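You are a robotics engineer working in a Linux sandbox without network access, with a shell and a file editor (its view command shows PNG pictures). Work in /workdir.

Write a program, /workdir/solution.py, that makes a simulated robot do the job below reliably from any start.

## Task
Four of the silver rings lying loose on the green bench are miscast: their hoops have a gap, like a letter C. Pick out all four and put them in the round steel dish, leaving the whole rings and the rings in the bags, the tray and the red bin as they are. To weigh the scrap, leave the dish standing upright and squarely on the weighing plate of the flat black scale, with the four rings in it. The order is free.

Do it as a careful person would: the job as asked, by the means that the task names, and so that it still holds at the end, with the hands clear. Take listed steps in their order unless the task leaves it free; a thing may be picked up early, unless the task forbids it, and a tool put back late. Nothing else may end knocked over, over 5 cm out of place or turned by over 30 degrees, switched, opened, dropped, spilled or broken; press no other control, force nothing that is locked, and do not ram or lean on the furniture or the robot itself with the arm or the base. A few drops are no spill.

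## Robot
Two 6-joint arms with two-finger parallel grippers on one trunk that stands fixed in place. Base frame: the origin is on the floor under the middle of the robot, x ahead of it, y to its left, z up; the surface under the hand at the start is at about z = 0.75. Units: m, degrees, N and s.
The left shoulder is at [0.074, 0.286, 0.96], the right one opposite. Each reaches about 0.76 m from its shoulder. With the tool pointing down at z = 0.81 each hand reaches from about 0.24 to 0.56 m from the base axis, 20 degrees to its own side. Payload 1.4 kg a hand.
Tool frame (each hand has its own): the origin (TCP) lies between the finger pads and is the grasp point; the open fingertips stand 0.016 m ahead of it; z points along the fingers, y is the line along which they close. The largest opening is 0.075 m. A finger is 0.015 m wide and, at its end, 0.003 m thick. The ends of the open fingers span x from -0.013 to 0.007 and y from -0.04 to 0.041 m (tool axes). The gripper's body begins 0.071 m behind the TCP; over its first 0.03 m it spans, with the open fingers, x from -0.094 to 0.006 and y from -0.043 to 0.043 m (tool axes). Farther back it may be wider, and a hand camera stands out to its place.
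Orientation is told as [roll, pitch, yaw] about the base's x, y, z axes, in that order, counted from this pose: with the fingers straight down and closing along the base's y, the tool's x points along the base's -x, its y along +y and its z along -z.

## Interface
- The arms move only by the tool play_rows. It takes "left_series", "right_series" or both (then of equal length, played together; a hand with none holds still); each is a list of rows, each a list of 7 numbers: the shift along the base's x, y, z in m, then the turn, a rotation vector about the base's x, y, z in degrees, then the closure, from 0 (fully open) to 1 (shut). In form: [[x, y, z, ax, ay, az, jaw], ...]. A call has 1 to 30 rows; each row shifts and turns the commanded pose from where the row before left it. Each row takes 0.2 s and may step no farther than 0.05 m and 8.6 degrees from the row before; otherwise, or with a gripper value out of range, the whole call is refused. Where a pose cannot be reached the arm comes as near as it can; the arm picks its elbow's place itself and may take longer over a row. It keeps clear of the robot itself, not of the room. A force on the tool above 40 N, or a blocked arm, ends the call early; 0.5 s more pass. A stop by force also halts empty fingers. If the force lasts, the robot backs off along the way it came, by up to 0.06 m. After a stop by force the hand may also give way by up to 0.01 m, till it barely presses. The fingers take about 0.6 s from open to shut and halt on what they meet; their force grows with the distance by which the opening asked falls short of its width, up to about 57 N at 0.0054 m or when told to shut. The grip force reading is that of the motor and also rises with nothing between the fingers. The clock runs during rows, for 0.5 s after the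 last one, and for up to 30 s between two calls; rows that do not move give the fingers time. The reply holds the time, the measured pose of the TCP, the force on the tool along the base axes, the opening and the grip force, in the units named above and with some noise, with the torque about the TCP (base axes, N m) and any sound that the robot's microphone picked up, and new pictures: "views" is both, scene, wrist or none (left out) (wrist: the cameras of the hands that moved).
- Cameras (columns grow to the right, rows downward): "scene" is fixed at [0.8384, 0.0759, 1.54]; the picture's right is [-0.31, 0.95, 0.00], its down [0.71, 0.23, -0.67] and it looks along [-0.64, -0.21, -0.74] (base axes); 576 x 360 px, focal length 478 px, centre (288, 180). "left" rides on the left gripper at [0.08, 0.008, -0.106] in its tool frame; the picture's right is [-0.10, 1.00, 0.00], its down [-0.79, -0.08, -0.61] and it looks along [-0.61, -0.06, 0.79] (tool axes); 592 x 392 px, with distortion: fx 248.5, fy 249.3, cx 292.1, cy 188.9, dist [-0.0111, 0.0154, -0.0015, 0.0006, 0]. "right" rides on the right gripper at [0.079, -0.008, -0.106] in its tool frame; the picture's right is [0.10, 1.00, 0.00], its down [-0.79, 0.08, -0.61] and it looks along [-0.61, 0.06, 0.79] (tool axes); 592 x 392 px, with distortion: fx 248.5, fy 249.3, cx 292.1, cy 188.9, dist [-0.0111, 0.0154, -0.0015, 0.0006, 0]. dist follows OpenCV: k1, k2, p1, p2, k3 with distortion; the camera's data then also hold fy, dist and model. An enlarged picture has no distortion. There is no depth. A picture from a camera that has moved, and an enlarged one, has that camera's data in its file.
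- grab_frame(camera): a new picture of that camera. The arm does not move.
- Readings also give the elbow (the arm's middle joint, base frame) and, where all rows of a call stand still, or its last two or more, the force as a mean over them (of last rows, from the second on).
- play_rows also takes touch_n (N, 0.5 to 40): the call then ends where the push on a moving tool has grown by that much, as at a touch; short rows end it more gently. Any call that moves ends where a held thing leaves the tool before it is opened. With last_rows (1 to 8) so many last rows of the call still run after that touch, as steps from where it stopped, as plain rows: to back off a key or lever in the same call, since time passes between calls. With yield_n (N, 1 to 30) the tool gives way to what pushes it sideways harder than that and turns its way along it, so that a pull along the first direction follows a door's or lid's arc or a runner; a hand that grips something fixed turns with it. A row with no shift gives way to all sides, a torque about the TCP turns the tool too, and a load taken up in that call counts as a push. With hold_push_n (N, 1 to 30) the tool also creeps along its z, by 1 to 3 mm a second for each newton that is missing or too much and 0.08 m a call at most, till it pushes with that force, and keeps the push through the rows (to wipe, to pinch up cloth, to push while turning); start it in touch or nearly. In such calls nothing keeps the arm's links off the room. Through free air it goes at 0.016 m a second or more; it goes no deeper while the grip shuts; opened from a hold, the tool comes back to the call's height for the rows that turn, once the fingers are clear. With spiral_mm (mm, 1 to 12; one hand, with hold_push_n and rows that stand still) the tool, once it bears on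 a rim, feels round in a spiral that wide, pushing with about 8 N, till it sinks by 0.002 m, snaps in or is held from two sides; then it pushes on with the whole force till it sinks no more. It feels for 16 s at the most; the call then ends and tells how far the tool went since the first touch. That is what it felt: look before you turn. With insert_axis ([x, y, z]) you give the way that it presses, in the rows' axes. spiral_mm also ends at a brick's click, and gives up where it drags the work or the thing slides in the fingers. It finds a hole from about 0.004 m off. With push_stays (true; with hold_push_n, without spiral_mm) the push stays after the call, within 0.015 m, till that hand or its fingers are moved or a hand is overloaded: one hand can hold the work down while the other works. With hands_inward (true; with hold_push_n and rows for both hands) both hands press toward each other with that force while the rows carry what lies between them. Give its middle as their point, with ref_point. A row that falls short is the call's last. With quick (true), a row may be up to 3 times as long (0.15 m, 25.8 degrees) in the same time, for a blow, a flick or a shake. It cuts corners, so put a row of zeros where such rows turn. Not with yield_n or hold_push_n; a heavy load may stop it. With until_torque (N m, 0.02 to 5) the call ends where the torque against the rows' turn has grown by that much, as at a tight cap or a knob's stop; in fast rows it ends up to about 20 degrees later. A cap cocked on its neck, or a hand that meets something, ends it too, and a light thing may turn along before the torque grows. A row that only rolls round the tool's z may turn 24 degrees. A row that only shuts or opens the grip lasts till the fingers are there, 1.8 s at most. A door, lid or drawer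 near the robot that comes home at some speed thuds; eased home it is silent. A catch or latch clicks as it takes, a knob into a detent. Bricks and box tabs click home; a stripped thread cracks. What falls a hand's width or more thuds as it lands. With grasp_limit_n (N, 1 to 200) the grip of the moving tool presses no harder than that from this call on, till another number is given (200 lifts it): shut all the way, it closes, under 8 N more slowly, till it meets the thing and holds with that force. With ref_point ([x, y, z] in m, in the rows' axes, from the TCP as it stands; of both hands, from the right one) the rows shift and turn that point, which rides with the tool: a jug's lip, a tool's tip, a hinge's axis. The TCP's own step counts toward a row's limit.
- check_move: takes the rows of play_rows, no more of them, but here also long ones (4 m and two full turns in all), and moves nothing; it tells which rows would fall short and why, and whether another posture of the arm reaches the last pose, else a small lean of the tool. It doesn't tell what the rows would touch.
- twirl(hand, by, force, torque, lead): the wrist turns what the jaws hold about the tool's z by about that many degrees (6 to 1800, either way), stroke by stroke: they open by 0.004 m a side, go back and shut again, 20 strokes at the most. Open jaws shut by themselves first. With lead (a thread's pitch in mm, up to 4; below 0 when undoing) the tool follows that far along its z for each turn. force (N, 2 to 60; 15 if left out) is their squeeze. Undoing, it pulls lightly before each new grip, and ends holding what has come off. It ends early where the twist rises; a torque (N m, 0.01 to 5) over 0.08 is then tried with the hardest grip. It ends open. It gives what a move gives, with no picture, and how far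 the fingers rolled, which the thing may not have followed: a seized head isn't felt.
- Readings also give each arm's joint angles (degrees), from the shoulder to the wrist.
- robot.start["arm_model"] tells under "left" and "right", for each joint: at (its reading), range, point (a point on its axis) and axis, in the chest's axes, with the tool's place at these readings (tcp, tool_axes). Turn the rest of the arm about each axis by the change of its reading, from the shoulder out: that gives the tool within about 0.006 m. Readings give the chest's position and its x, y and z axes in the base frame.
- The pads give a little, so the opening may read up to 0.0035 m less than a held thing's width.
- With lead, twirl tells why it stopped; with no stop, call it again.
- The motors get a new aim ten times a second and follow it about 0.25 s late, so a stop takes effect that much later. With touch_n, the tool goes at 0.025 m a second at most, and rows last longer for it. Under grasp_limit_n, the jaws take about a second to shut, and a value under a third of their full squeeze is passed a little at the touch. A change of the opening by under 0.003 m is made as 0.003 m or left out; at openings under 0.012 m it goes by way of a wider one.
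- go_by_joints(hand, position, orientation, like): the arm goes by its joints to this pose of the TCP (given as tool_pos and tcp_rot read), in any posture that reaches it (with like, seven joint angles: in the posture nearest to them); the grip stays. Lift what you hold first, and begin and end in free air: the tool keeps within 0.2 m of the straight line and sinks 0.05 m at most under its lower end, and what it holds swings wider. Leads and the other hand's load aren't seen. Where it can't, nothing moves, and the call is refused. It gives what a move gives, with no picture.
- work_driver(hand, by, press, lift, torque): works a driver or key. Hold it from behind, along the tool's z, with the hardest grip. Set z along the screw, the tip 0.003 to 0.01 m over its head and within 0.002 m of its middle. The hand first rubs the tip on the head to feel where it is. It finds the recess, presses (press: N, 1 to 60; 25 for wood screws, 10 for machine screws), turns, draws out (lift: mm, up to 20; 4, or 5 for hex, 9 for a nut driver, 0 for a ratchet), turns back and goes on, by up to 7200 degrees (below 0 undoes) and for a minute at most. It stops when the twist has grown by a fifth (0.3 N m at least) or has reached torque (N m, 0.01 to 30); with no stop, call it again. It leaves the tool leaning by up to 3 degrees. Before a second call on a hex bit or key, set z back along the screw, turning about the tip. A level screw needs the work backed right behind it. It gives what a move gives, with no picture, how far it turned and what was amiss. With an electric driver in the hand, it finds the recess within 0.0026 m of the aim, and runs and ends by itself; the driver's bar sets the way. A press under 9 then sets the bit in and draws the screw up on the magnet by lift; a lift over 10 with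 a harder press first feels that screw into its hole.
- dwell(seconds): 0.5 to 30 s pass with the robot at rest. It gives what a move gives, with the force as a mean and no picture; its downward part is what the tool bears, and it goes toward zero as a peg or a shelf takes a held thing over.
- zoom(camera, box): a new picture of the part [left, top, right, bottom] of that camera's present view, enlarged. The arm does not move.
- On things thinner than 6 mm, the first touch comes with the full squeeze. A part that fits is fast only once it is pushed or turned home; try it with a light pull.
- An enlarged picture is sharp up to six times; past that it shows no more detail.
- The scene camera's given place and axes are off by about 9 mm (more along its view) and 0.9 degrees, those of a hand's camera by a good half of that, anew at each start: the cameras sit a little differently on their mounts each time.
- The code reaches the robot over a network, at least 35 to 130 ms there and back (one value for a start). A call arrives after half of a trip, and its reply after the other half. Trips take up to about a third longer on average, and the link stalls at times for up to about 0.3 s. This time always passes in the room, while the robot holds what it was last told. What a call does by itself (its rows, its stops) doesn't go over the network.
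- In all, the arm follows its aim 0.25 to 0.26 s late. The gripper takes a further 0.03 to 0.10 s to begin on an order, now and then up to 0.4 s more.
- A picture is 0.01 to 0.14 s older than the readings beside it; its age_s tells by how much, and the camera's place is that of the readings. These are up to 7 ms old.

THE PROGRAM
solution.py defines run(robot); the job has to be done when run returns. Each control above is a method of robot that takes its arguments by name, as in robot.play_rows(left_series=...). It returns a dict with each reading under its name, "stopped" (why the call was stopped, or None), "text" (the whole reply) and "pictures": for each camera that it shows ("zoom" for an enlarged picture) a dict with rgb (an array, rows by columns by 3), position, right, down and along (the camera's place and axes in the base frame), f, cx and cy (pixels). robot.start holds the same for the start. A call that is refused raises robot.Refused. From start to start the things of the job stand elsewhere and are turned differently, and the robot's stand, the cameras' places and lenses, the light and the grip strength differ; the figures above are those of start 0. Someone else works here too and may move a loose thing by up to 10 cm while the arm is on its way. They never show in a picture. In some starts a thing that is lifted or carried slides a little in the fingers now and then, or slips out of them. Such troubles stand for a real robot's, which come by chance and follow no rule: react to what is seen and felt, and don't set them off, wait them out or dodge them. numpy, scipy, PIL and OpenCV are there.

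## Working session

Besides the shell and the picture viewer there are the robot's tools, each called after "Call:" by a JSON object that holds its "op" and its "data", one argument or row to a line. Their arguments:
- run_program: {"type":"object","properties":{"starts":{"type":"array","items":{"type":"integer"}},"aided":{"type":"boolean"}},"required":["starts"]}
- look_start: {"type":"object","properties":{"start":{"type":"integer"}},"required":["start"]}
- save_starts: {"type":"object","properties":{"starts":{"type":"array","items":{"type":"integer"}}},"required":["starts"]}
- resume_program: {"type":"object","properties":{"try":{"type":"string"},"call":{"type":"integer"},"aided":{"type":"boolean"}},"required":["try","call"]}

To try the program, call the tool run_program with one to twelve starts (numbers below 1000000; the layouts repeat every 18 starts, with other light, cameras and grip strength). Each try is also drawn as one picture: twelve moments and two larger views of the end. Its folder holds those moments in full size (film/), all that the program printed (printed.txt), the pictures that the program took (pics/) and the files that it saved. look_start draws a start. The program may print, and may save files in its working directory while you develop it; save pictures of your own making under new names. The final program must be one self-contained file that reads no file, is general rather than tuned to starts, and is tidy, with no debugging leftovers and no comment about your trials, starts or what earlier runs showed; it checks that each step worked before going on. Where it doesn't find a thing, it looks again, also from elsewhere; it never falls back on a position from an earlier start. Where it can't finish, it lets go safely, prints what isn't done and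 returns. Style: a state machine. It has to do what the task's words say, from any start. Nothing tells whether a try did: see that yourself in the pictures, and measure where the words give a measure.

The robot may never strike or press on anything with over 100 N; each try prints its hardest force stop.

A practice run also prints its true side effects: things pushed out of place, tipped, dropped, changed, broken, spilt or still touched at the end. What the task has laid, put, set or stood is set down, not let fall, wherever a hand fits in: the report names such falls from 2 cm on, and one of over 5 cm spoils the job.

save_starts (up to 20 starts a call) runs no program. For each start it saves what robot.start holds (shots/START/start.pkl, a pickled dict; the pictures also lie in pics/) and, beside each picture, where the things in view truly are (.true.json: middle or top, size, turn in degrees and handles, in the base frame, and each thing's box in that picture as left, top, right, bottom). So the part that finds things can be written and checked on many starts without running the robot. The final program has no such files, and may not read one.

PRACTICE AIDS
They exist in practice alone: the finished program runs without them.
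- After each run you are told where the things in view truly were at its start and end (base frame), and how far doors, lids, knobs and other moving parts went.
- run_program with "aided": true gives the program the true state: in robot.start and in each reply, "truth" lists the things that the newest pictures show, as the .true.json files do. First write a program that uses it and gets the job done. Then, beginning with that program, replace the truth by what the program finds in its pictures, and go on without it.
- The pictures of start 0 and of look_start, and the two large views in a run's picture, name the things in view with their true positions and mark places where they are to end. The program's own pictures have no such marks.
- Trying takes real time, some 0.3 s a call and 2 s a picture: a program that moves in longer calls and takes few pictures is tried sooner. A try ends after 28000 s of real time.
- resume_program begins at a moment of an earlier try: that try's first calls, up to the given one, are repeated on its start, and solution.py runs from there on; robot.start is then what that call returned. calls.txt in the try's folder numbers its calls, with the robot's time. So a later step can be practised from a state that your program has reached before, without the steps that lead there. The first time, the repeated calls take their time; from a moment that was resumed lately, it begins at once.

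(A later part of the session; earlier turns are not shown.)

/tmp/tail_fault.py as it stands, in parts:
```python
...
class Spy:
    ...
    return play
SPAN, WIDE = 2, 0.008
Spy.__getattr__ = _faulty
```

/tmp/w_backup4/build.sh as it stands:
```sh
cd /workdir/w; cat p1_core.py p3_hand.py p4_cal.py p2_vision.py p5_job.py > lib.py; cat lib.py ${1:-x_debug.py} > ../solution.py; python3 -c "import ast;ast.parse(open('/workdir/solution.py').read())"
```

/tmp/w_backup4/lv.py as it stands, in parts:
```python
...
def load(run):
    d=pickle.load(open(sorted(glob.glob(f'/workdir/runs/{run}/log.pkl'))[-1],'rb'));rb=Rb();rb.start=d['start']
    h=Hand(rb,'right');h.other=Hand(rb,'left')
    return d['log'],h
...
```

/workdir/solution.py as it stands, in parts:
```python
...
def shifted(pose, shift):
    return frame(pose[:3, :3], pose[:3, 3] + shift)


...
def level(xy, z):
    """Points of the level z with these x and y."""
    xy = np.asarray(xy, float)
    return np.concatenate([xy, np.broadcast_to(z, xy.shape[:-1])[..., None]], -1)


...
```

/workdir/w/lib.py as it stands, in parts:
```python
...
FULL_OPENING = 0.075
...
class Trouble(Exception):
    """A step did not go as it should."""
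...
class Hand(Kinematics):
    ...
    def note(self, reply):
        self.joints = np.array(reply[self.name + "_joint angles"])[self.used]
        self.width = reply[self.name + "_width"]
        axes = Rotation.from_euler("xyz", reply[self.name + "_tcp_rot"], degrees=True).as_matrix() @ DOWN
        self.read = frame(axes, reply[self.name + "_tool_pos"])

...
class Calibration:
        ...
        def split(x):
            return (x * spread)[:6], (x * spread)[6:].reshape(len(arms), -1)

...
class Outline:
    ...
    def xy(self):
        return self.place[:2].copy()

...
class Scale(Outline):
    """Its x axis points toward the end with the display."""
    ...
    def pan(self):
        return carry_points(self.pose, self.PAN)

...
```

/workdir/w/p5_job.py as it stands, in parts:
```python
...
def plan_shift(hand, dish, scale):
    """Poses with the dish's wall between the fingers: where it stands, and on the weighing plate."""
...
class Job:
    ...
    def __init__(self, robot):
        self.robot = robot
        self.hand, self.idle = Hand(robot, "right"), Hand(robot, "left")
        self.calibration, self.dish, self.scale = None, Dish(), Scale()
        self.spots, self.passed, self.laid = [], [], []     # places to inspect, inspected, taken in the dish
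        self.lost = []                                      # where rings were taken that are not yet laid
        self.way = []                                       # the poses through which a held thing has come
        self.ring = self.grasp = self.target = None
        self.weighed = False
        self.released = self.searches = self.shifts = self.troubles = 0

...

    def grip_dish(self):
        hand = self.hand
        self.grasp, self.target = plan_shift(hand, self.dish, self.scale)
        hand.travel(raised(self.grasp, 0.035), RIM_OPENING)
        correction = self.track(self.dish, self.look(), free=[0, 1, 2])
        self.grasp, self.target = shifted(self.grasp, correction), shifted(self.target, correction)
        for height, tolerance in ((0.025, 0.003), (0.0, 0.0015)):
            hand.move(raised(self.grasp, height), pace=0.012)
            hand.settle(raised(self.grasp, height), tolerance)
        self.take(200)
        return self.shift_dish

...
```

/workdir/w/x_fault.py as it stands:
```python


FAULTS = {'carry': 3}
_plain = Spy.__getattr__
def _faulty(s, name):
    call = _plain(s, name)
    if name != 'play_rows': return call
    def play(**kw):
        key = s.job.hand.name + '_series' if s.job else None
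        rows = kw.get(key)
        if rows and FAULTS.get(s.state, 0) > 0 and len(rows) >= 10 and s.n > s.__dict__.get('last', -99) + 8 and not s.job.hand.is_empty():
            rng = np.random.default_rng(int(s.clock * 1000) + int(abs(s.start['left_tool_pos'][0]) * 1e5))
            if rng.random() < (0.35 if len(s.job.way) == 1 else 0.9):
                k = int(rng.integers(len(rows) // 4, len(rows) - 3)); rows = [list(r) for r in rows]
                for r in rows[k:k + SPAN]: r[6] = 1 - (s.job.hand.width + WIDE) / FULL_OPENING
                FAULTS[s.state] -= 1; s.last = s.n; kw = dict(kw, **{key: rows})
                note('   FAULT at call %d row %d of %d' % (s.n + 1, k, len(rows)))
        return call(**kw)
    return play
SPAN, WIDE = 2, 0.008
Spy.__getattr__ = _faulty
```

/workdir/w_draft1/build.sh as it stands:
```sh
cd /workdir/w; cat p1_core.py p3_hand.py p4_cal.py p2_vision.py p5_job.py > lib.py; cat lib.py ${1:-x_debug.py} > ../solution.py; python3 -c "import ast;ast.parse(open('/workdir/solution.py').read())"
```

```bash
cd /workdir/w; cat > t46.py <<'E'
import glob,sys
from lv import *
for run in sorted(glob.glob('/workdir/runs/01[3-9]_*/log.pkl'))+sorted(glob.glob('/workdir/runs/02*_*/log.pkl')):
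    name=run.split('/')[-2]
    log,h=load(name)
    def pose(e):
        k=h.other if e.get('hand')=='left' else h
        k.error=e['error'];k.note(e['reply']);return k.pose,k.width
    for i,e in enumerate(log):
        if e['call']=='state' and e['state']=='grip_dish':
            moves=[x for x in log[:i] if x['call']=='play_rows']
            if 'grasp_limit_n' not in moves[-1]['kw']: continue
            p0,_=pose(moves[-2]);p1,w=pose(moves[-1])
            nxt=[x for x in log[i:] if x['call']=='state' and x['state']=='size_up']
            sd=[x for x in log[i:] if x['call']=='play_rows' and x['state']=='set_down']
            if not nxt or not sd: continue
            s=Scale();s.place=nxt[0]['scale'];miss=nxt[0]['dish'][:2]-s.pan[:2]
            T=e['target'];G=e['grasp']
            rad=s.pan[:2]-T[:2,3];rad/=np.linalg.norm(rad);tan=T[:2,0]/np.linalg.norm(T[:2,0])
            radg=e['dish'][:2]-G[:2,3];radg/=np.linalg.norm(radg);tang=G[:2,0]/np.linalg.norm(G[:2,0])
            j=[k for k,x in enumerate(sd[:6]) if x['reply'][x['hand']+'_width']<0.01][-1]
            pe,_=pose(sd[j])
            f=lambda v,a,b:np.array([v[:2]@a,v[:2]@b])*1e3
            print(name,'miss',f(miss,rad,tan),'pre-G',f(p0[:3,3]-G[:3,3],radg,tang),'closed-G',f(p1[:3,3]-G[:3,3],radg,tang),'z %.1f'%((p1-G)[2,3]*1e3),'end-T',f(pe[:3,3]-T[:3,3],rad,tan),'z %.1f'%((pe-T)[2,3]*1e3),'side %d'%np.sign(np.cross(rad,tan)),'w %.1f'%(w*1e3), 'xy',miss*1e3)
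E
python3 t46.py 2>&1 | grep -v Warn
```

```text
  print(name,'miss',f(miss,rad,tan),'pre-G',f(p0[:3,3]-G[:3,3],radg,tang),'closed-G',f(p1[:3,3]-G[:3,3],radg,tang),'z %.1f'%((p1-G)[2,3]*1e3),'end-T',f(pe[:3,3]-T[:3,3],rad,tan),'z %.1f'%((pe-T)[2,3]*1e3),'side %d'%np.sign(np.cross(rad,tan)),'w %.1f'%(w*1e3), 'xy',miss*1e3)
013_start101 miss [ 0.3 -0.9] pre-G [-0.5  0.3] closed-G [2.2 0.8] z -0.0 end-T [ 3.  -0.3] z 2.3 side -1 w 2.6 xy [-0.5  0.8]
013_start113 miss [ 1.2 -1.8] pre-G [-0.4  0.6] closed-G [0.3 2.4] z 2.0 end-T [2.4 0.2] z 4.0 side -1 w 4.2 xy [-0.6  2. ]
013_start115 miss [2.6 0.8] pre-G [ 0.2 -0.4] closed-G [0.9 1. ] z 1.0 end-T [  3.4 -19.8] z 2.8 side -1 w 5.3 xy [2.1 1.8]
013_start115 miss [-0.5 -6.9] pre-G [0.  0.7] closed-G [3.5 2.1] z 2.8 end-T [ 1.9 -0.8] z 2.8 side 1 w 2.5 xy [ 4.7 -5.1]
013_start118 miss [1.9 3.3] pre-G [0.6 0.5] closed-G [ 0.6 -0.2] z 0.3 end-T [ 3.3 -0.7] z 6.7 side -1 w 3.5 xy [ 3.8 -0.5]
013_start126 miss [-0.  -5.4] pre-G [0.8 0.1] closed-G [3.1 0.6] z 1.0 end-T [1.4 2. ] z 2.5 side -1 w 2.6 xy [-4.1  3.5]
013_start126 miss [-1.3 -0.5] pre-G [ 1.1 -0.1] closed-G [ 2.5 -0.1] z 1.6 end-T [ 1.9 -1.3] z 2.5 side -1 w 2.6 xy [-1.3 -0.6]
013_start127 miss [ 1.2 -1.7] pre-G [-0.  -1.1] closed-G [-0.1 -1.1] z -0.9 end-T [0.1 0.1] z 1.2 side -1 w 3.0 xy [-0.3  2. ]
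014_start131 miss [1.4 0.4] pre-G [ 1.  -0.1] closed-G [0.8 1.9] z 2.2 end-T [ 1.7 -0.7] z 1.5 side -1 w 4.3 xy [1.2 0.8]
014_start133 miss [-1.8  2.4] pre-G [0.5 0.6] closed-G [0.9 0.7] z -0.4 end-T [ 0.2 -0.3] z 1.7 side -1 w 5.4 xy [ 1.2 -2.6]
014_start149 miss [ 3.  -5.9] pre-G [-0.7  0. ] closed-G [2.  1.5] z 2.1 end-T [-1.1 -6.3] z 2.6 side -1 w 4.2 xy [-2.8  5.7]
014_start149 miss [-3.1 -4.3] pre-G [0.9 0.5] closed-G [2.3 1.1] z 0.9 end-T [ 1.8 -0.4] z 2.1 side -1 w 2.7 xy [-5.4  0.5]
014_start149 miss [-0.1 -3.2] pre-G [-0.9 -0.1] closed-G [ 2.  -0.5] z 0.3 end-T [ 1.8 -0.5] z 2.1 side -1 w 2.7 xy [-2.6  2. ]
014_start151 miss [1.4 1.3] pre-G [1.3 0.2] closed-G [2.  0.7] z 0.3 end-T [ 1.3 -0.6] z 2.0 side -1 w 5.3 xy [1.9 0.6]
015_start200 miss [ 2.3 -1.2] pre-G [-0.4 -0.3] closed-G [ 1.8 -0.4] z 0.5 end-T [ 1.7 -0.1] z 1.5 side -1 w 4.7 xy [0.6 2.5]
015_start201 miss [-0.4 -0.2] pre-G [-1.1  0.9] closed-G [2.8 2.1] z 1.7 end-T [1.1 0. ] z 3.0 side -1 w 3.4 xy [-0.5 -0.2]
015_start202 miss [-0.1  0.3] pre-G [ 0.3 -0.3] closed-G [ 3.9 -0.6] z 2.3 end-T [ 4.5 -1.7] z 2.8 side -1 w 4.1 xy [ 0.1 -0.3]
015_start204 miss [-2. -2.] pre-G [ 0.5 -0.4] closed-G [4.1 0.2] z 2.3 end-T [ 2.4 -0.5] z 5.0 side -1 w 2.4 xy [-3.  -0.4]
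016_start200 miss [4.1 1.6] pre-G [-0.2 -0.2] closed-G [ 1.5 -0.2] z 0.1 end-T [-2.  -1.5] z 1.2 side -1 w 5.1 xy [4.1 2. ]
016_start200 miss [-2.7 -1.9] pre-G [ 0.7 -0.3] closed-G [0.9 0.5] z -0.4 end-T [-1.4 -0.2] z 1.2 side -1 w 5.1 xy [-3.3 -0.8]
016_start201 miss [-0.  -0.9] pre-G [0.4 0.3] closed-G [3.4 1.9] z 2.2 end-T [22.8 25.1] z 3.1 side -1 w 3.2 xy [-0.7  0.5]
016_start201 miss [ 0.1 -4.3] pre-G [ 0.6 -0.8] closed-G [3.  1.1] z 2.1 end-T [3.1 0. ] z 3.1 side -1 w 2.6 xy [-3.2  2.9]
016_start202 miss [0.8 4.9] pre-G [-1.3 -0.2] closed-G [ 3.2 -0.4] z 1.0 end-T [ 4.4 -2. ] z 3.1 side -1 w 4.2 xy [ 4.5 -2.4]
016_start202 miss [-0.7  1.4] pre-G [0.8 0.2] closed-G [ 2.6 -0.2] z 1.6 end-T [24.3 23.9] z 4.7 side -1 w 3.4 xy [ 0.6 -1.4]
016_start202 miss [4.  1.5] pre-G [0.7 0.2] closed-G [ 3.2 -0.2] z 1.6 end-T [ 5.2 -0.3] z 4.7 side -1 w 2.8 xy [3.9 1.8]
017_start200 miss [ 1.  -1.2] pre-G [-0.4  0. ] closed-G [1.7 0.1] z 0.7 end-T [ 1.  -0.5] z 1.3 side -1 w 5.1 xy [-0.2  1.5]
017_start201 miss [-0.4 -0.6] pre-G [ 1.2 -0.8] closed-G [3.5 0.2] z 2.7 end-T [1.3 0.8] z 4.3 side -1 w 3.2 xy [-0.8  0. ]
017_start202 miss [-0.3  1.5] pre-G [0.6 0.3] closed-G [ 4.1 -0.7] z 2.1 end-T [ 4.4 -1.1] z 2.5 side -1 w 4.2 xy [ 1.  -1.1]
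018_start203 miss [-0.9  0.8] pre-G [ 0.5 -0. ] closed-G [3.2 0.8] z 1.7 end-T [ 2.3 -0.4] z 3.8 side -1 w 4.4 xy [ 0.  -1.2]
018_start205 miss [-2.2  2.3] pre-G [-0.  -0.7] closed-G [ 3.7 -0.3] z 2.3 end-T [2.3 1.1] z 2.6 side -1 w 5.2 xy [ 0.9 -2.9]
018_start206 miss [-13.7  -1.9] pre-G [-1.1 -0.2] closed-G [ 2.4 -0.1] z 1.3 end-T [3.2 4.4] z 2.2 side -1 w 5.0 xy [-10.6  -8.9]
018_start206 miss [-3.  -4.2] pre-G [ 0.1 -0.2] closed-G [4.8 0.5] z 2.5 end-T [2.  0.6] z 3.0 side -1 w 4.8 xy [-5.3  0.5]
018_start206 miss [-3.4 -5.5] pre-G [ 0.9 -0.3] closed-G [4.4 0.2] z 2.8 end-T [ 1.7 -1. ] z 3.0 side -1 w 3.8 xy [-6.6  0.9]
```

```bash
cd /workdir/w; python3 - <<'E'
s=open('p5_job.py').read()
s=s.replace('''    def grip_dish(self):
        hand = self.hand
        self.grasp, self.target = plan_shift(hand, self.dish, self.scale)
''','''    def grip_dish(self):
        """Takes the dish by its wall. If it was set down a little off, the next aim allows for that."""
        hand, miss = self.hand, level(self.dish.xy - self.scale.pan[:2], 0.0)
        if np.linalg.norm(miss) < 0.015:
            self.allowance -= 0.7 * np.clip(miss, -0.005, 0.005)
        self.grasp, self.target = plan_shift(hand, self.dish, self.scale)
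''')
s=s.replace("shifted(self.target, correction)\n        for height, tolerance in ((0.025","shifted(self.target, correction + self.allowance)\n        for height, tolerance in ((0.025")
s=s.replace("        self.weighed = False\n        self.released","        self.weighed, self.allowance = False, np.zeros(3)\n        self.released")
open('p5_job.py','w').write(s)
E
grep -n allowance p5_job.py
cat x_debug.py x_fault.py | sed "s/FAULTS = {'carry': 3}/FAULTS = {'shift_dish': 2}/; s/0.35 if len/0.15 if len/; s/SPAN, WIDE = 2, 0.008/SPAN, WIDE = 5, 0.022/" > /tmp/tail_fault.py; sh build.sh /tmp/tail_fault.py; grep -n "FAULTS =\|SPAN, " ../solution.py
```

```text
147:        self.weighed, self.allowance = False, np.zeros(3)
306:            self.allowance -= 0.7 * np.clip(miss, -0.005, 0.005)
310:        self.grasp, self.target = shifted(self.grasp, correction), shifted(self.target, correction + self.allowance)
1253:FAULTS = {'shift_dish': 2}
1270:SPAN, WIDE = 5, 0.022
```

Call:
{"op": "run_program", "data": {
  "starts": [203,206,207]
}}

```text
start 203: the program ran to its end; ended at 552 s after 232 calls; force stops 0; side effects: none; picture: runs/019_start203/film.png
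truly, at the start (base frame, m): miscast open ring middle [0.422, -0.219, 0.754], turned -60.0 degrees; steel weighing dish middle [0.513, -0.057, 0.771], turned 84.0 degrees; miscast open ring middle [0.274, -0.052, 0.754], turned -51.0 degrees; miscast open ring middle [0.298, 0.045, 0.754], turned 72.0 degrees; miscast open ring middle [0.176, 0.114, 0.754], turned -21.0 degrees; bench scale pan top [0.462, 0.13, 0.768], turned 90.0 degrees; bench scale middle [0.48, 0.13, 0.759], turned 90.0 degrees; slim ring middle [0.39, -0.249, 0.752], turned 90.0 degrees; bench scale tare button middle [0.566, 0.185, 0.769], slid to -0.0 (shut 0.0, open 0.002); faceted band ring middle [0.564, 0.261, 0.759], turned -20.0 degrees; faceted band ring middle [0.548, 0.309, 0.757], turned -83.0 degrees; faceted band ring middle [0.557, 0.302, 0.756], turned -31.0 degrees; faceted band ring middle [0.571, 0.297, 0.767], turned -58.0 degrees; faceted band ring middle [0.573, 0.291, 0.763], turned 12.0 degrees; faceted band ring middle [0.573, 0.305, 0.767], turned 132.0 degrees; faceted band ring middle [0.582, 0.28, 0.759], turned -42.0 degrees
truly, at the end (base frame, m): miscast open ring middle [0.487, 0.144, 0.786], turned -109.0 degrees; steel weighing dish middle [0.462, 0.126, 0.789], turned 69.0 degrees; miscast open ring middle [0.448, 0.158, 0.786], turned -41.0 degrees; miscast open ring middle [0.48, 0.096, 0.786], turned 105.0 degrees; miscast open ring middle [0.444, 0.122, 0.786], turned -20.0 degrees; bench scale pan top [0.462, 0.13, 0.768], turned 90.0 degrees; inspection lamp plug middle [0.237, 0.57, 0.812], turned 90.0 degrees; slim ring middle [0.39, -0.249, 0.752], turned 90.0 degrees; inspection lamp cord middle [0.35, 0.546, 0.754]; ring sizing stick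 middle [0.49, 0.53, 0.851], turned 90.0 degrees; faceted band ring middle [0.548, 0.309, 0.757], turned -83.0 degrees; faceted band ring middle [0.558, 0.358, 0.761], turned 4.0 degrees; faceted band ring middle [0.557, 0.34, 0.759], turned -65.0 degrees; faceted band ring middle [0.554, 0.34, 0.753], turned -109.0 degrees; lower lamp arm middle [0.265, 0.753, 0.973], turned to -0.0 degrees (shut -25.0, open 15.0); slim ring middle [0.556, -0.411, 0.752], turned 112.0 degrees
truly, parts that move: bench scale tare button slides from 0 (shut) to 2 (open) mm: -0 at the start, -0 to -0 on the way, -0 at the end; lower lamp arm turns from -25 (shut) to 15 (open) degrees: -0 at the start, -0 to -0 on the way, -0 at the end; upper lamp arm turns from -35 (shut) to 25 (open) degrees: -0 at the start, -0 to -0 on the way, -0 at the end
grip_dish: the dish is not where it was
shift_dish: nothing is in the fingers
shift_dish: nothing is in the fingers
map sur siz GRI rec sur siz gri SHI rec sur siz gri SHI rec sur siz gri shi set siz cou R R R ins R siz cou fin | 232 calls 552 s

start 206: the program ran to its end; ended at 428 s after 198 calls; force stops 0; side effects: none; picture: runs/019_start206/film.png
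truly, at the start (base frame, m): miscast open ring middle [0.306, -0.029, 0.754], turned 5.0 degrees; steel weighing dish middle [0.528, -0.098, 0.771], turned 23.0 degrees; miscast open ring middle [0.287, -0.107, 0.754], turned 111.0 degrees; miscast open ring middle [0.383, -0.015, 0.754], turned -157.0 degrees; miscast open ring middle [0.249, 0.03, 0.754], turned -45.0 degrees; bench scale pan top [0.462, 0.13, 0.768], turned 90.0 degrees; slim ring middle [0.39, -0.249, 0.752], turned 90.0 degrees; bench scale middle [0.48, 0.13, 0.759], turned 90.0 degrees; bench scale tare button middle [0.566, 0.185, 0.769], slid to -0.0 (shut 0.0, open 0.002); faceted band ring middle [0.564, 0.261, 0.759], turned -20.0 degrees; faceted band ring middle [0.549, 0.309, 0.757], turned -83.0 degrees; faceted band ring middle [0.557, 0.302, 0.756], turned -31.0 degrees; small signet ring middle [0.568, -0.383, 0.755], turned -38.0 degrees; faceted band ring middle [0.571, 0.297, 0.767], turned -58.0 degrees; small signet ring middle [0.636, 0.076, 0.753], turned -45.0 degrees; faceted band ring middle [0.573, 0.291, 0.763], turned 12.0 degrees
truly, at the end (base frame, m): miscast open ring middle [0.488, 0.12, 0.786], turned 46.0 degrees; steel weighing dish middle [0.464, 0.134, 0.789], turned 34.0 degrees; miscast open ring middle [0.442, 0.153, 0.786], turned 139.0 degrees; miscast open ring middle [0.485, 0.163, 0.786], turned -136.0 degrees; miscast open ring middle [0.449, 0.114, 0.786], turned 48.0 degrees; bench scale pan top [0.462, 0.13, 0.768], turned 90.0 degrees; slim ring middle [0.39, -0.249, 0.752], turned 90.0 degrees; inspection lamp cord middle [0.35, 0.545, 0.754]; ring sizing stick middle [0.49, 0.53, 0.851], turned 90.0 degrees; slim ring middle [0.556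, -0.411, 0.752], turned 112.0 degrees; faceted band ring middle [0.549, 0.309, 0.757], turned -83.0 degrees; faceted band ring middle [0.551, 0.371, 0.753], turned 24.0 degrees; faceted band ring middle [0.557, 0.34, 0.759], turned -65.0 degrees; faceted band ring middle [0.555, 0.34, 0.753], turned -109.0 degrees; small signet ring middle [0.568, -0.383, 0.755], turned -38.0 degrees; small signet ring middle [0.558, -0.453, 0.753], turned 109.0 degrees
truly, parts that move: bench scale tare button slides from 0 (shut) to 2 (open) mm: -0 at the start, -0 to -0 on the way, -0 at the end; upper lamp arm turns from -35 (shut) to 25 (open) degrees: -0 at the start, -0 to -0 on the way, -0 at the end; lower lamp arm turns from -25 (shut) to 15 (open) degrees: -0 at the start, -0 to -0 on the way, -0 at the end
shift_dish: nothing is in the fingers
map sur siz gri SHI rec sur siz gri shi set siz gri shi set siz cou R R ins R R siz cou fin | 198 calls 428 s

start 207: the program ran to its end; ended at 478 s after 207 calls; force stops 0; side effects: none; picture: runs/019_start207/film.png
truly, at the start (base frame, m): miscast open ring middle [0.244, -0.016, 0.754], turned 155.0 degrees; steel weighing dish middle [0.526, -0.148, 0.771], turned -133.0 degrees; miscast open ring middle [0.336, -0.056, 0.754], turned 122.0 degrees; miscast open ring middle [0.284, -0.01, 0.754], turned 157.0 degrees; miscast open ring middle [0.288, 0.072, 0.754], turned 175.0 degrees; bench scale pan top [0.462, 0.18, 0.768], turned 90.0 degrees; slim ring middle [0.39, -0.199, 0.752], turned 90.0 degrees; bench scale middle [0.48, 0.18, 0.759], turned 90.0 degrees; bench scale tare button middle [0.566, 0.235, 0.769], slid to -0.0 (shut 0.0, open 0.002); faceted band ring middle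 [0.564, 0.311, 0.759], turned -20.0 degrees; faceted band ring middle [0.548, 0.359, 0.757], turned -83.0 degrees; faceted band ring middle [0.557, 0.352, 0.756], turned -31.0 degrees; small signet ring middle [0.568, -0.333, 0.755], turned -38.0 degrees; faceted band ring middle [0.571, 0.347, 0.767], turned -58.0 degrees; faceted band ring middle [0.573, 0.341, 0.763], turned 12.0 degrees; slim ring middle [0.556, -0.361, 0.752], turned 112.0 degrees
truly, at the end (base frame, m): miscast open ring middle [0.45, 0.163, 0.786], turned -157.0 degrees; steel weighing dish middle [0.461, 0.18, 0.789], turned -125.0 degrees; miscast open ring middle [0.479, 0.165, 0.786], turned -97.0 degrees; miscast open ring middle [0.442, 0.202, 0.786], turned -166.0 degrees; miscast open ring middle [0.493, 0.185, 0.786], turned -133.0 degrees; bench scale pan top [0.462, 0.18, 0.768], turned 90.0 degrees; inspection lamp plug middle [0.237, 0.62, 0.812], turned 90.0 degrees; slim ring middle [0.39, -0.199, 0.752], turned 90.0 degrees; inspection lamp cord middle [0.35, 0.596, 0.754]; bench scale middle [0.48, 0.18, 0.759], turned 90.0 degrees; domed ring middle [0.238, -0.674, 0.758], turned 90.0 degrees; faceted band ring middle [0.548, 0.359, 0.757], turned -83.0 degrees; ring sizing stick middle [0.49, 0.58, 0.851], turned 90.0 degrees; slim ring middle [0.556, -0.361, 0.752], turned 112.0 degrees; faceted band ring middle [0.557, 0.39, 0.759], turned -65.0 degrees; faceted band ring middle [0.557, 0.352, 0.756], turned -31.0 degrees
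truly, parts that move: bench scale tare button slides from 0 (shut) to 2 (open) mm: -0 at the start, -0 to -0 on the way, -0 at the end
shift_dish: nothing is in the fingers
shift_dish: nothing is in the fingers
map sur siz gri SHI rec sur siz gri SHI rec sur siz gri shi set siz cou R R R R siz cou fin | 207 calls 478 s
```

```bash
cd /workdir/runs; for s in 203 206 207; do echo == $s; cut -c1-150 019_start$s/notes.txt | grep -v "inspect\|approach\|lay\|map_b\|pinch\|carry" | head -30; done
```

```text
== 203
18 44s survey dish [514.3 -51.4 792.    0.    0.    0. ] 1.00 scale [481.9 136.6] 0.1 1.00 spots [[274, -46], [298, 52], [174, 120], [390, -240], [423
21 58s size_up off [  50.7 -186.2  -18. ] dish 1.00 scale 0.68
24 grip_dish RAISED the dish is not where it was
25 68s recover 
41 106s survey dish [452.6 -65.6 792.    0.    0.    0. ] 1.00 scale [483.7 133.9] -0.3 1.00 spots [[179, 118], [275, -49], [300, 49], [388, -246], [4
44 120s size_up off [ -12.4 -199.   -18. ] dish 1.00 scale 0.70
52 136s grip_dish w 4.9 dish [454.9 -66.5 792. ] 0.59 lean 17
   FAULT at call 55 row 19 of 30
56 shift_dish RAISED nothing is in the fingers
58 153s recover 
74 193s survey dish [472.1  51.5 810.    0.    0.    0. ] 1.00 scale [483.5 133.9] -0.5 0.85 spots [[167, -96], [275, -49], [299, 49], [176, 118], [38
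77 206s size_up off [  9.3 -82.3   0. ] dish 1.00 scale 0.64
85 221s grip_dish w 2.9 dish [471.2  50.1 810. ] 0.62 lean 17
   FAULT at call 87 row 8 of 17
87 shift_dish RAISED nothing is in the fingers
89 233s recover 
104 271s survey dish [491.5 107.3 810.    0.    0.    0. ] 1.00 scale [481.7 132.4] -0.0 0.99 spots [[178, 116], [274, -51], [298, 47], [423, -220], [
107 284s size_up off [ 27.4 -25.4   0. ] dish 1.00 scale 0.60
115 298s grip_dish w 4.9 dish [494.7 106.4 810. ] 0.62 lean 17
118 305s shift_dish 
122 315s set_down 
124 318s size_up off [-0.6 -3.1  0. ] dish 0.98 scale 0.58
127 321s count dish [463.8 130.2 810. ] 0.90 scores [14]
227 539s size_up off [-0.7 -3.2  0. ] dish 0.83 scale 0.58
230 542s count dish [463.7 128.7 810. ] 0.86 scores [80 79 78 78 30]
232 552s finish 
== 206
18 44s survey dish [ 516.6 -104.   792.     0.     0.     0. ] 1.00 scale [471.8 126.4] -0.5 0.99 spots [[237, 31], [294, -30], [274, -111], [371, -19
21 58s size_up off [  62.7 -231.9  -18. ] dish 1.00 scale 0.67
30 73s grip_dish w 5.3 dish [ 523.6 -102.6  792. ] 0.58 lean 17
   FAULT at call 33 row 18 of 27
33 shift_dish RAISED nothing is in the fingers
35 87s recover 
51 126s survey dish [480.4  99.6 810.    0.    0.    0. ] 0.99 scale [474.1 128.6] -0.3 0.94 spots [[242, 30], [299, -30], [278, -109], [379, -250], [
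54 140s size_up off [ 25.5 -29.2   0. ] dish 0.99 scale 0.56
65 156s grip_dish w 3.8 dish [481.1  96.  810. ] 0.56 lean 17
68 164s shift_dish 
72 173s set_down 
74 176s size_up off [-7.3 -1.7  0. ] dish 0.84 scale 0.48
83 190s grip_dish w 2.4 dish [449.2 125.2 810. ] 0.58 lean 17
87 198s shift_dish 
91 207s set_down 
93 210s size_up off [0.9 4.  0. ] dish 0.88 scale 0.52
96 213s count dish [456.5 131.6 810. ] 0.82 scores [18]
193 416s size_up off [1.7 4.2 0. ] dish 0.86 scale 0.51
196 419s count dish [455.2 129.4 810. ] 0.82 scores [84 83 83 74 41]
198 428s finish 
== 207
18 44s survey dish [ 527.6 -144.2  792.     0.     0.     0. ] 1.00 scale [480.2 187.6] 0.5 1.00 spots [[242, -10], [284, -4], [287, 79], [387, -192],
21 58s size_up off [  65.3 -330.1  -18. ] dish 1.00 scale 0.60
28 71s grip_dish w 4.4 dish [ 528.9 -146.8  792. ] 0.59 lean 17
   FAULT at call 30 row 26 of 30
31 shift_dish RAISED nothing is in the fingers
33 88s recover 
49 128s survey dish [521.  129.9 810.    0.    0.    0. ] 0.87 scale [481.3 183.9] -0.1 0.85 spots [[243, -13], [284, -7], [286, 75], [336, -53], [389
52 142s size_up off [ 56.8 -54.4   0. ] dish 0.87 scale 0.44
62 157s grip_dish w 3.2 dish [521.6 127.  810. ] 0.60 lean 17
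   FAULT at call 65 row 3 of 11
65 shift_dish RAISED nothing is in the fingers
67 167s recover 
83 207s survey dish [505.9 140.4 810.    0.    0.    0. ] 0.94 scale [480.7 184.3] 0.5 0.93 spots [[243, -13], [284, -7], [288, 75], [335, -55], [387,
86 220s size_up off [ 42.5 -43.7   0. ] dish 0.94 scale 0.44
95 234s grip_dish w 4.7 dish [507.2 138.  810. ] 0.58 lean 17
99 243s shift_dish 
103 252s set_down 
105 255s size_up off [-0.7  0.9  0. ] dish 0.77 scale 0.41
108 258s count dish [463.1 185.  810. ] 0.74 scores [27]
202 465s size_up off [-0.8  0.8  0. ] dish 0.69 scale 0.42
205 468s count dish [462.5 183.7 810. ] 0.76 scores [86 85 79 57 41]
207 478s finish 
```

View /workdir/runs/019_start203/film.png

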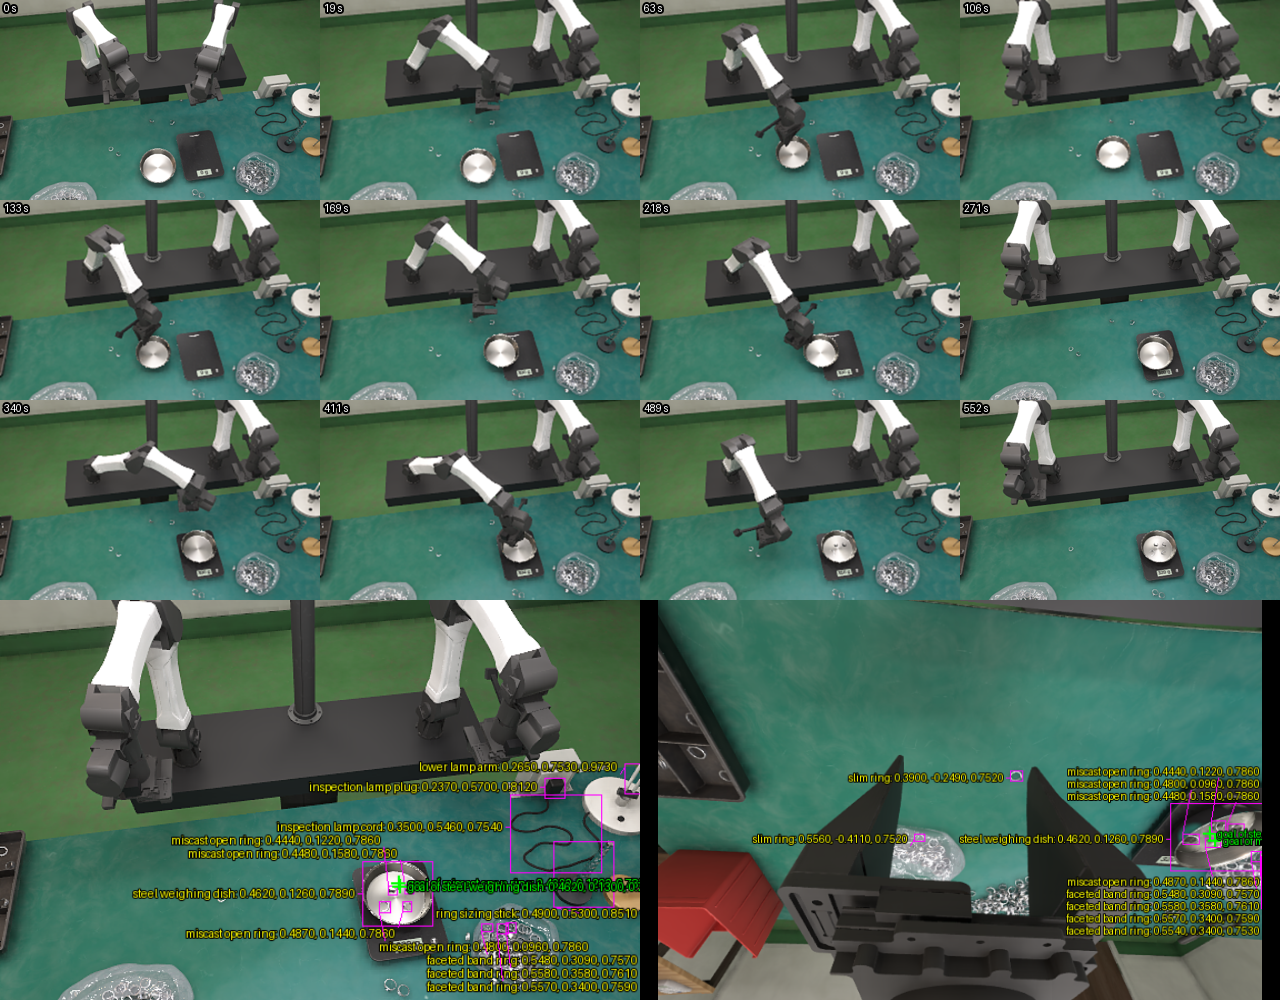

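```bash
cd /workdir/w; cat > x_fault2.py <<'E'


_plain = Spy.__getattr__
DONE = []
def _faulty(s, name):
    call = _plain(s, name)
    if name != 'play_rows': return call
    def play(**kw):
        j = s.job
        key = j.hand.name + '_series' if j else None
        rows = kw.get(key)
        if rows and not DONE and s.state == 'shift_dish' and len(j.way) == 2 and len(rows) >= 10:
            y = j.dish.xy[1] + np.cumsum([r[1] for r in rows]) * (j.scale.pan[1] - j.dish.xy[1]) / (j.target[1, 3] - j.grasp[1, 3])
            want = j.scale.xy[1] - 0.084 - (0.02 + 0.03 * (abs(s.start['left_tool_pos'][0]) * 1000 % 1))
            k = int(np.argmax(y > want)); rows = [list(r) for r in rows]
            if k > 0:
                for r in rows[k:]: r[6] = 1 - 0.03 / FULL_OPENING; r[:6] = [0.0] * 6
                DONE.append(1); kw = dict(kw, **{key: rows[:k + 5]})
                note('   FAULT at call %d row %d of %d' % (s.n + 1, k, len(rows)))
                r = call(**kw); j.hand.note(r); j.hand.command = j.hand.joints; j.hand.closure = 0.6; j.way = []
                raise Trouble('injected')
        return call(**kw)
    return play
Spy.__getattr__ = _faulty
E
cat x_debug.py x_fault2.py > /tmp/tail_fault.py; sh build.sh /tmp/tail_fault.py
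```

```text
(no output)
```

Call:
{"op": "run_program", "data": {
  "starts": [208,209,210]
}}

```text
start 208: the program ran to its end; ended at 450 s after 196 calls; force stops 0; side effects: none; picture: runs/020_start208/film.png
truly, at the start (base frame, m): miscast open ring middle [0.306, -0.094, 0.754], turned 9.0 degrees; steel weighing dish middle [0.492, -0.065, 0.771], turned -8.0 degrees; miscast open ring middle [0.356, -0.115, 0.754], turned -44.0 degrees; miscast open ring middle [0.304, -0.038, 0.754], turned -144.0 degrees; miscast open ring middle [0.308, 0.009, 0.754], turned 148.0 degrees; bench scale pan top [0.462, 0.18, 0.768], turned 90.0 degrees; slim ring middle [0.39, -0.199, 0.752], turned 90.0 degrees; bench scale middle [0.48, 0.18, 0.759], turned 90.0 degrees; bench scale tare button middle [0.566, 0.235, 0.769], slid to -0.0 (shut 0.0, open 0.002); faceted band ring middle [0.564, 0.311, 0.759], turned -20.0 degrees; small signet ring middle [0.636, 0.126, 0.753], turned -45.0 degrees; small signet ring middle [0.568, -0.333, 0.755], turned -38.0 degrees; slim ring middle [0.586, -0.319, 0.756], turned -109.0 degrees; faceted band ring middle [0.548, 0.359, 0.757], turned -83.0 degrees; faceted band ring middle [0.571, 0.347, 0.767], turned -58.0 degrees; faceted band ring middle [0.557, 0.352, 0.756], turned -31.0 degrees
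truly, at the end (base frame, m): miscast open ring middle [0.449, 0.153, 0.786], turned 52.0 degrees; steel weighing dish middle [0.463, 0.177, 0.789], turned 12.0 degrees; miscast open ring middle [0.483, 0.212, 0.786], turned 51.0 degrees; miscast open ring middle [0.491, 0.165, 0.786], turned -149.0 degrees; miscast open ring middle [0.447, 0.197, 0.786], turned 173.0 degrees; bench scale pan top [0.462, 0.18, 0.768], turned 90.0 degrees; slim ring middle [0.39, -0.199, 0.752], turned 90.0 degrees; inspection lamp cord middle [0.35, 0.596, 0.754]; bench scale middle [0.48, 0.18, 0.759], turned 90.0 degrees; domed ring middle [0.238, -0.674, 0.758], turned 90.0 degrees; faceted band ring middle [0.548, 0.359, 0.757], turned -83.0 degrees; ring sizing stick middle [0.49, 0.58, 0.851], turned 90.0 degrees; slim ring middle [0.556, -0.361, 0.752], turned 112.0 degrees; faceted band ring middle [0.557, 0.39, 0.759], turned -65.0 degrees; faceted band ring middle [0.557, 0.352, 0.756], turned -31.0 degrees; small signet ring middle [0.558, -0.403, 0.753], turned 109.0 degrees
truly, parts that move: bench scale tare button slides from 0 (shut) to 2 (open) mm: -0 at the start, -0 to -0 on the way, -0 at the end
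shift_dish: injected
map sur siz gri SHI rec sur siz gri shi set siz gri shi set siz cou ins R R R R siz cou fin | 196 calls 450 s

start 209: the program ran to its end; ended at 490 s after 204 calls; force stops 0; side effects: none; picture: runs/020_start209/film.png
truly, at the start (base frame, m): miscast open ring middle [0.39, -0.038, 0.754], turned 53.0 degrees; steel weighing dish middle [0.482, -0.179, 0.771], turned -176.0 degrees; miscast open ring middle [0.326, -0.057, 0.754], turned 38.0 degrees; miscast open ring middle [0.246, 0.025, 0.754], turned 60.0 degrees; miscast open ring middle [0.28, -0.047, 0.754], turned -140.0 degrees; bench scale pan top [0.462, 0.13, 0.768], turned 90.0 degrees; slim ring middle [0.39, -0.249, 0.752], turned 90.0 degrees; bench scale middle [0.48, 0.13, 0.759], turned 90.0 degrees; bench scale tare button middle [0.566, 0.185, 0.769], slid to -0.0 (shut 0.0, open 0.002); faceted band ring middle [0.564, 0.261, 0.759], turned -20.0 degrees; small signet ring middle [0.568, -0.383, 0.755], turned -38.0 degrees; slim ring middle [0.586, -0.369, 0.756], turned -109.0 degrees; faceted band ring middle [0.548, 0.309, 0.757], turned -83.0 degrees; faceted band ring middle [0.557, 0.302, 0.756], turned -31.0 degrees; slim ring middle [0.556, -0.411, 0.752], turned 112.0 degrees; faceted band ring middle [0.571, 0.297, 0.767], turned -58.0 degrees
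truly, at the end (base frame, m): miscast open ring middle [0.476, 0.149, 0.786], turned 46.0 degrees; steel weighing dish middle [0.464, 0.129, 0.789], turned -145.0 degrees; miscast open ring middle [0.483, 0.109, 0.786], turned 47.0 degrees; miscast open ring middle [0.445, 0.093, 0.786], turned 41.0 degrees; miscast open ring middle [0.438, 0.139, 0.786], turned 145.0 degrees; bench scale pan top [0.462, 0.13, 0.768], turned 90.0 degrees; inspection lamp plug middle [0.237, 0.57, 0.812], turned 90.0 degrees; slim ring middle [0.39, -0.249, 0.752], turned 90.0 degrees; inspection lamp cord middle [0.35, 0.546, 0.754]; ring sizing stick middle [0.49, 0.53, 0.851], turned 90.0 degrees; faceted band ring middle [0.548, 0.309, 0.757], turned -83.0 degrees; lower lamp arm middle [0.265, 0.753, 0.973], turned to -0.0 degrees (shut -25.0, open 15.0); slim ring middle [0.556, -0.411, 0.752], turned 112.0 degrees; faceted band ring middle [0.551, 0.371, 0.753], turned 24.0 degrees; faceted band ring middle [0.558, 0.358, 0.761], turned 4.0 degrees; faceted band ring middle [0.557, 0.34, 0.759], turned -65.0 degrees
truly, parts that move: bench scale tare button slides from 0 (shut) to 2 (open) mm: -0 at the start, -0 to -0 on the way, -0 at the end; lower lamp arm turns from -25 (shut) to 15 (open) degrees: -0 at the start, -0 to -0 on the way, -0 at the end; upper lamp arm turns from -35 (shut) to 25 (open) degrees: -0 at the start, -0 to -0 on the way, -0 at the end
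grip_dish: the dish is not where it was
shift_dish: injected
map sur siz GRI rec sur siz gri SHI rec sur siz gri shi set siz gri shi set siz cou R R R ins R siz cou fin | 204 calls 490 s

start 210: the program ran to its end; ended at 384 s after 169 calls; force stops 0; side effects: none; picture: runs/020_start210/film.png
truly, at the start (base frame, m): miscast open ring middle [0.307, -0.205, 0.754], turned -58.0 degrees; steel weighing dish middle [0.532, -0.147, 0.771], turned 5.0 degrees; miscast open ring middle [0.367, -0.075, 0.754], turned 97.0 degrees; miscast open ring middle [0.398, -0.159, 0.754], turned 79.0 degrees; miscast open ring middle [0.239, -0.097, 0.754], turned 164.0 degrees; bench scale pan top [0.462, 0.08, 0.768], turned 90.0 degrees; slim ring middle [0.39, -0.299, 0.752], turned 90.0 degrees; bench scale middle [0.48, 0.08, 0.759], turned 90.0 degrees; bench scale tare button middle [0.566, 0.135, 0.769], slid to -0.0 (shut 0.0, open 0.002); small signet ring middle [0.568, -0.433, 0.755], turned -38.0 degrees; faceted band ring middle [0.564, 0.211, 0.759], turned -20.0 degrees; slim ring middle [0.556, -0.461, 0.752], turned 112.0 degrees; slim ring middle [0.586, -0.419, 0.756], turned -109.0 degrees; small signet ring middle [0.598, -0.415, 0.753], turned 124.0 degrees; small signet ring middle [0.597, -0.423, 0.762], turned -27.0 degrees; faceted band ring middle [0.549, 0.259, 0.757], turned -83.0 degrees
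truly, at the end (base frame, m): miscast open ring middle [0.455, 0.056, 0.786], turned 132.0 degrees; steel weighing dish middle [0.461, 0.08, 0.789], turned 31.0 degrees; miscast open ring middle [0.488, 0.082, 0.786], turned 104.0 degrees; miscast open ring middle [0.455, 0.102, 0.786], turned 30.0 degrees; miscast open ring middle [0.435, 0.082, 0.786], turned 138.0 degrees; bench scale pan top [0.462, 0.08, 0.768], turned 90.0 degrees; inspection lamp plug middle [0.237, 0.52, 0.812], turned 90.0 degrees; inspection lamp cord middle [0.35, 0.495, 0.754]; slim ring middle [0.39, -0.299, 0.752], turned 90.0 degrees; ring sizing stick middle [0.49, 0.48, 0.851], turned 90.0 degrees; faceted band ring middle [0.551, 0.321, 0.753], turned 24.0 degrees; faceted band ring middle [0.558, 0.307, 0.761], turned 4.0 degrees; faceted band ring middle [0.557, 0.29, 0.759], turned -65.0 degrees; faceted band ring middle [0.549, 0.259, 0.757], turned -83.0 degrees; faceted band ring middle [0.555, 0.29, 0.753], turned -109.0 degrees; faceted band ring middle [0.565, 0.331, 0.759], turned -39.0 degrees
truly, parts that move: bench scale tare button slides from 0 (shut) to 2 (open) mm: -0 at the start, -0 to -0 on the way, -0 at the end; lower lamp arm turns from -25 (shut) to 15 (open) degrees: -0 at the start, -0 to -0 on the way, -0 at the end; upper lamp arm turns from -35 (shut) to 25 (open) degrees: -0 at the start, -0 to -0 on the way, -0 at the end; inspection lamp switch slides from 0 (shut) to 2 (open) mm: -0 at the start, -0 to -0 on the way, -0 at the end; lamp swivel turns from -120 (shut) to 150 (open) degrees: -0 at the start, -0 to -0 on the way, -0 at the end
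shift_dish: injected
map sur siz gri SHI rec sur siz gri shi set siz cou R R R ins R siz cou fin | 169 calls 384 s
```

```bash
cd /workdir/runs; for s in 208 209 210; do echo == $s; cut -c1-150 020_start$s/notes.txt | grep -v "inspect\|approach\|lay\|map_b\|pinch\|carry" | head -30; done; cd ../w; python3 t46.py 2>&1 | grep "^019\|^020"
```

```text
== 208
18 44s survey dish [484.8 -62.4 792.    0.    0.    0. ] 1.00 scale [473.6 183.4] -0.0 0.88 spots [[298, -35], [301, 12], [298, -90], [380, -193], [34
21 57s size_up off [  29.8 -244.2  -18. ] dish 1.00 scale 0.59
29 71s grip_dish w 2.5 dish [487.5 -65.7 792. ] 0.59 lean 17
   FAULT at call 32 row 17 of 30
32 shift_dish RAISED injected
33 84s recover 
50 126s survey dish [491.4  37.5 792.    0.    0.    0. ] 0.92 scale [475.  181.7] -0.1 0.76 spots [[155, -173], [303, 8], [299, -38], [299, -94], [35
53 140s size_up off [  34.3 -143.8  -18. ] dish 0.92 scale 0.47
61 153s grip_dish w 2.5 dish [489.3  33.1 792. ] 0.28 lean 17
64 166s shift_dish 
68 176s set_down 
70 179s size_up off [-6.8 -0.4  0. ] dish 0.78 scale 0.46
82 198s grip_dish w 2.5 dish [450.5 178.5 810. ] 0.63 lean 17
85 205s shift_dish 
89 215s set_down 
91 218s size_up off [ 0.2 -2.2  0. ] dish 0.77 scale 0.46
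94 223s count dish [455.6 178.4 810. ] 0.83 scores [19]
191 438s size_up off [ 1.6 -2.8  0. ] dish 0.63 scale 0.64
194 441s count dish [458.8 177.1 810. ] 0.62 scores [85 84 76 73 44]
196 450s finish 
== 209
18 44s survey dish [ 474.5 -177.1  792.     0.     0.     0. ] 1.00 scale [473.7 136.4] 0.4 1.00 spots [[238, 31], [272, -42], [316, -52], [381, -32],
21 57s size_up off [  18.5 -309.   -18. ] dish 1.00 scale 0.67
24 grip_dish RAISED the dish is not where it was
25 68s recover 
40 107s survey dish [ 459.7 -129.7  792.     0.     0.     0. ] 1.00 scale [474.6 129.8] -0.3 1.00 spots [[153, -176], [238, 25], [271, -48], [378, -2
43 121s size_up off [   4.1 -258.8  -18. ] dish 1.00 scale 0.71
50 136s grip_dish w 3.9 dish [ 461.3 -130.7  792. ] 0.61 lean 17
   FAULT at call 52 row 19 of 30
52 shift_dish RAISED injected
53 148s recover 
69 190s survey dish [477.8  -0.1 798.5  14.2  -2.    0. ] 1.00 scale [474.7 131. ] -0.2 0.84 spots [[238, 25], [272, -48], [318, -59], [379, -243], [3
72 203s size_up off [  22.3 -129.6  -11.5] dish 1.00 scale 0.53
81 222s grip_dish w 2.8 dish [479.8   3.4 798.5] 0.29 lean 17
85 239s shift_dish 
89 248s set_down 
91 252s size_up off [-4.6  1.8  0. ] dish 0.86 scale 0.54
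99 265s grip_dish w 2.5 dish [452.8 129.1 810. ] 0.57 lean 17
101 271s shift_dish 
105 281s set_down 
107 284s size_up off [ 1.4 -0.3  0. ] dish 0.91 scale 0.54
110 287s count dish [456.9 129.9 810. ] 0.86 scores [18]
199 478s size_up off [ 2.1 -1.2  0. ] dish 0.72 scale 0.79
202 481s count dish [456.9 127.8 810. ] 0.60 scores [87 85 81 81 18]
204 490s finish 
== 210
18 43s survey dish [ 539.9 -142.3  792.     0.     0.     0. ] 1.00 scale [487.3  86.3] 0.1 1.00 spots [[246, -93], [374, -69], [313, -200], [405, -15
21 56s size_up off [  70.8 -226.9  -18. ] dish 1.00 scale 0.69
28 69s grip_dish w 2.4 dish [ 542.3 -145.1  792. ] 0.64 lean 17
   FAULT at call 30 row 12 of 26
30 shift_dish RAISED injected
31 79s recover 
48 118s survey dish [520.  -53.7 795.5   5.8   0.1   0. ] 1.00 scale [489.5  83.1] 0.1 0.89 spots [[246, -96], [315, -205], [376, -73], [406, -161], [
51 132s size_up off [  49.1 -136.2  -14.5] dish 1.00 scale 0.58
59 146s grip_dish w 2.6 dish [520.  -52.5 795.5] 0.56 lean 17
61 156s shift_dish 
65 165s set_down 
67 168s size_up off [-1.   0.9  0. ] dish 0.86 scale 0.55
70 171s count dish [469.8  83.1 810. ] 0.88 scores [23]
164 372s size_up off [-0.7  0.1  0. ] dish 0.71 scale 0.87
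167 375s count dish [471.2  80.9 810. ] 0.72 scores [82 82 81 80 19]
169 384s finish 
019_start203 miss [-61.3  63. ] pre-G [ 0.5 -0. ] closed-G [ 2.1 -0. ] z 1.9 end-T [-1.7  0.4] z 3.0 side -1 w 4.9 xy [  9.3 -82.3]
019_start203 miss [  3.2 -37.3] pre-G [ 0.1 -0. ] closed-G [3.3 1.2] z 2.3 end-T [  3.2 -14.1] z 3.0 side 1 w 2.9 xy [ 27.4 -25.4]
019_start203 miss [-2.8  1.7] pre-G [ 0.9 -0.3] closed-G [1.4 0.2] z 0.2 end-T [-1.2 -0. ] z 3.0 side -1 w 4.9 xy [-0.6 -3.1]
019_start206 miss [-9.1 38.6] pre-G [-0.6 -0.1] closed-G [3.  0.1] z 2.1 end-T [ 2.1 -0.6] z 7.7 side -1 w 5.3 xy [ 25.5 -29.2]
019_start206 miss [-5.9 -4.2] pre-G [0.9 1. ] closed-G [4.4 1.9] z 2.1 end-T [8.5 0.5] z 7.7 side -1 w 3.8 xy [-7.3 -1.7]
019_start206 miss [ 3.8 -2.1] pre-G [0.1 0.6] closed-G [5.1 0.9] z 2.8 end-T [ 3.5 -0.5] z 7.7 side -1 w 2.4 xy [0.9 4. ]
019_start207 miss [-11.1  78.5] pre-G [ 0.5 -0.2] closed-G [3.6 0.3] z 1.6 end-T [1.5 0.9] z 2.4 side -1 w 4.4 xy [ 56.8 -54.4]
019_start207 miss [-12.5  60.6] pre-G [1.2 0.2] closed-G [1.7 0.1] z 0.4 end-T [ 2.5 -0.9] z 2.4 side -1 w 3.2 xy [ 42.5 -43.7]
019_start207 miss [ 0.3 -1.1] pre-G [0.7 0.4] closed-G [3.4 1. ] z 2.6 end-T [ 2.2 -0.7] z 2.4 side -1 w 4.7 xy [-0.7  0.9]
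020_start208 miss [-100.2  117.7] pre-G [ 0.4 -0.6] closed-G [ 4.8 -0.5] z 1.6 end-T [4.1 0.8] z 1.5 side -1 w 2.5 xy [  34.3 -143.8]
020_start208 miss [-4.4 -5. ] pre-G [-0.4  0. ] closed-G [10.6 -0.4] z 8.2 end-T [7.1 1.9] z 1.5 side -1 w 2.5 xy [-6.8 -0.4]
020_start208 miss [-1.7  1.5] pre-G [0.9 0.6] closed-G [ 3.9 -0.2] z 1.3 end-T [ 1.7 -0.7] z 1.5 side -1 w 2.5 xy [ 0.2 -2.2]
020_start209 miss [-89.9 104.2] pre-G [-0.7 -0.2] closed-G [1.2 1. ] z 1.4 end-T [3.7 2.8] z 2.3 side -1 w 3.9 xy [  22.3 -129.6]
020_start209 miss [-1.7 -4.6] pre-G [0.4 0.8] closed-G [0.7 2.1] z 0.4 end-T [0.1 5.8] z 2.3 side -1 w 2.8 xy [-4.6  1.8]
020_start209 miss [0.5 1.2] pre-G [-0.3 -0.6] closed-G [3.1 0.1] z 1.6 end-T [ 3.3 -0.9] z 2.3 side -1 w 2.5 xy [ 1.4 -0.3]
020_start210 miss [-67.8 132.9] pre-G [ 0.9 -0.2] closed-G [3.7 0.1] z 1.9 end-T [ 3.  -2.3] z 3.5 side -1 w 2.4 xy [  49.1 -136.2]
020_start210 miss [-0.1 -1.3] pre-G [0.4 0.4] closed-G [1.9 0.6] z 1.4 end-T [ 2.  -0.1] z 3.5 side -1 w 2.6 xy [-1.   0.9]
```

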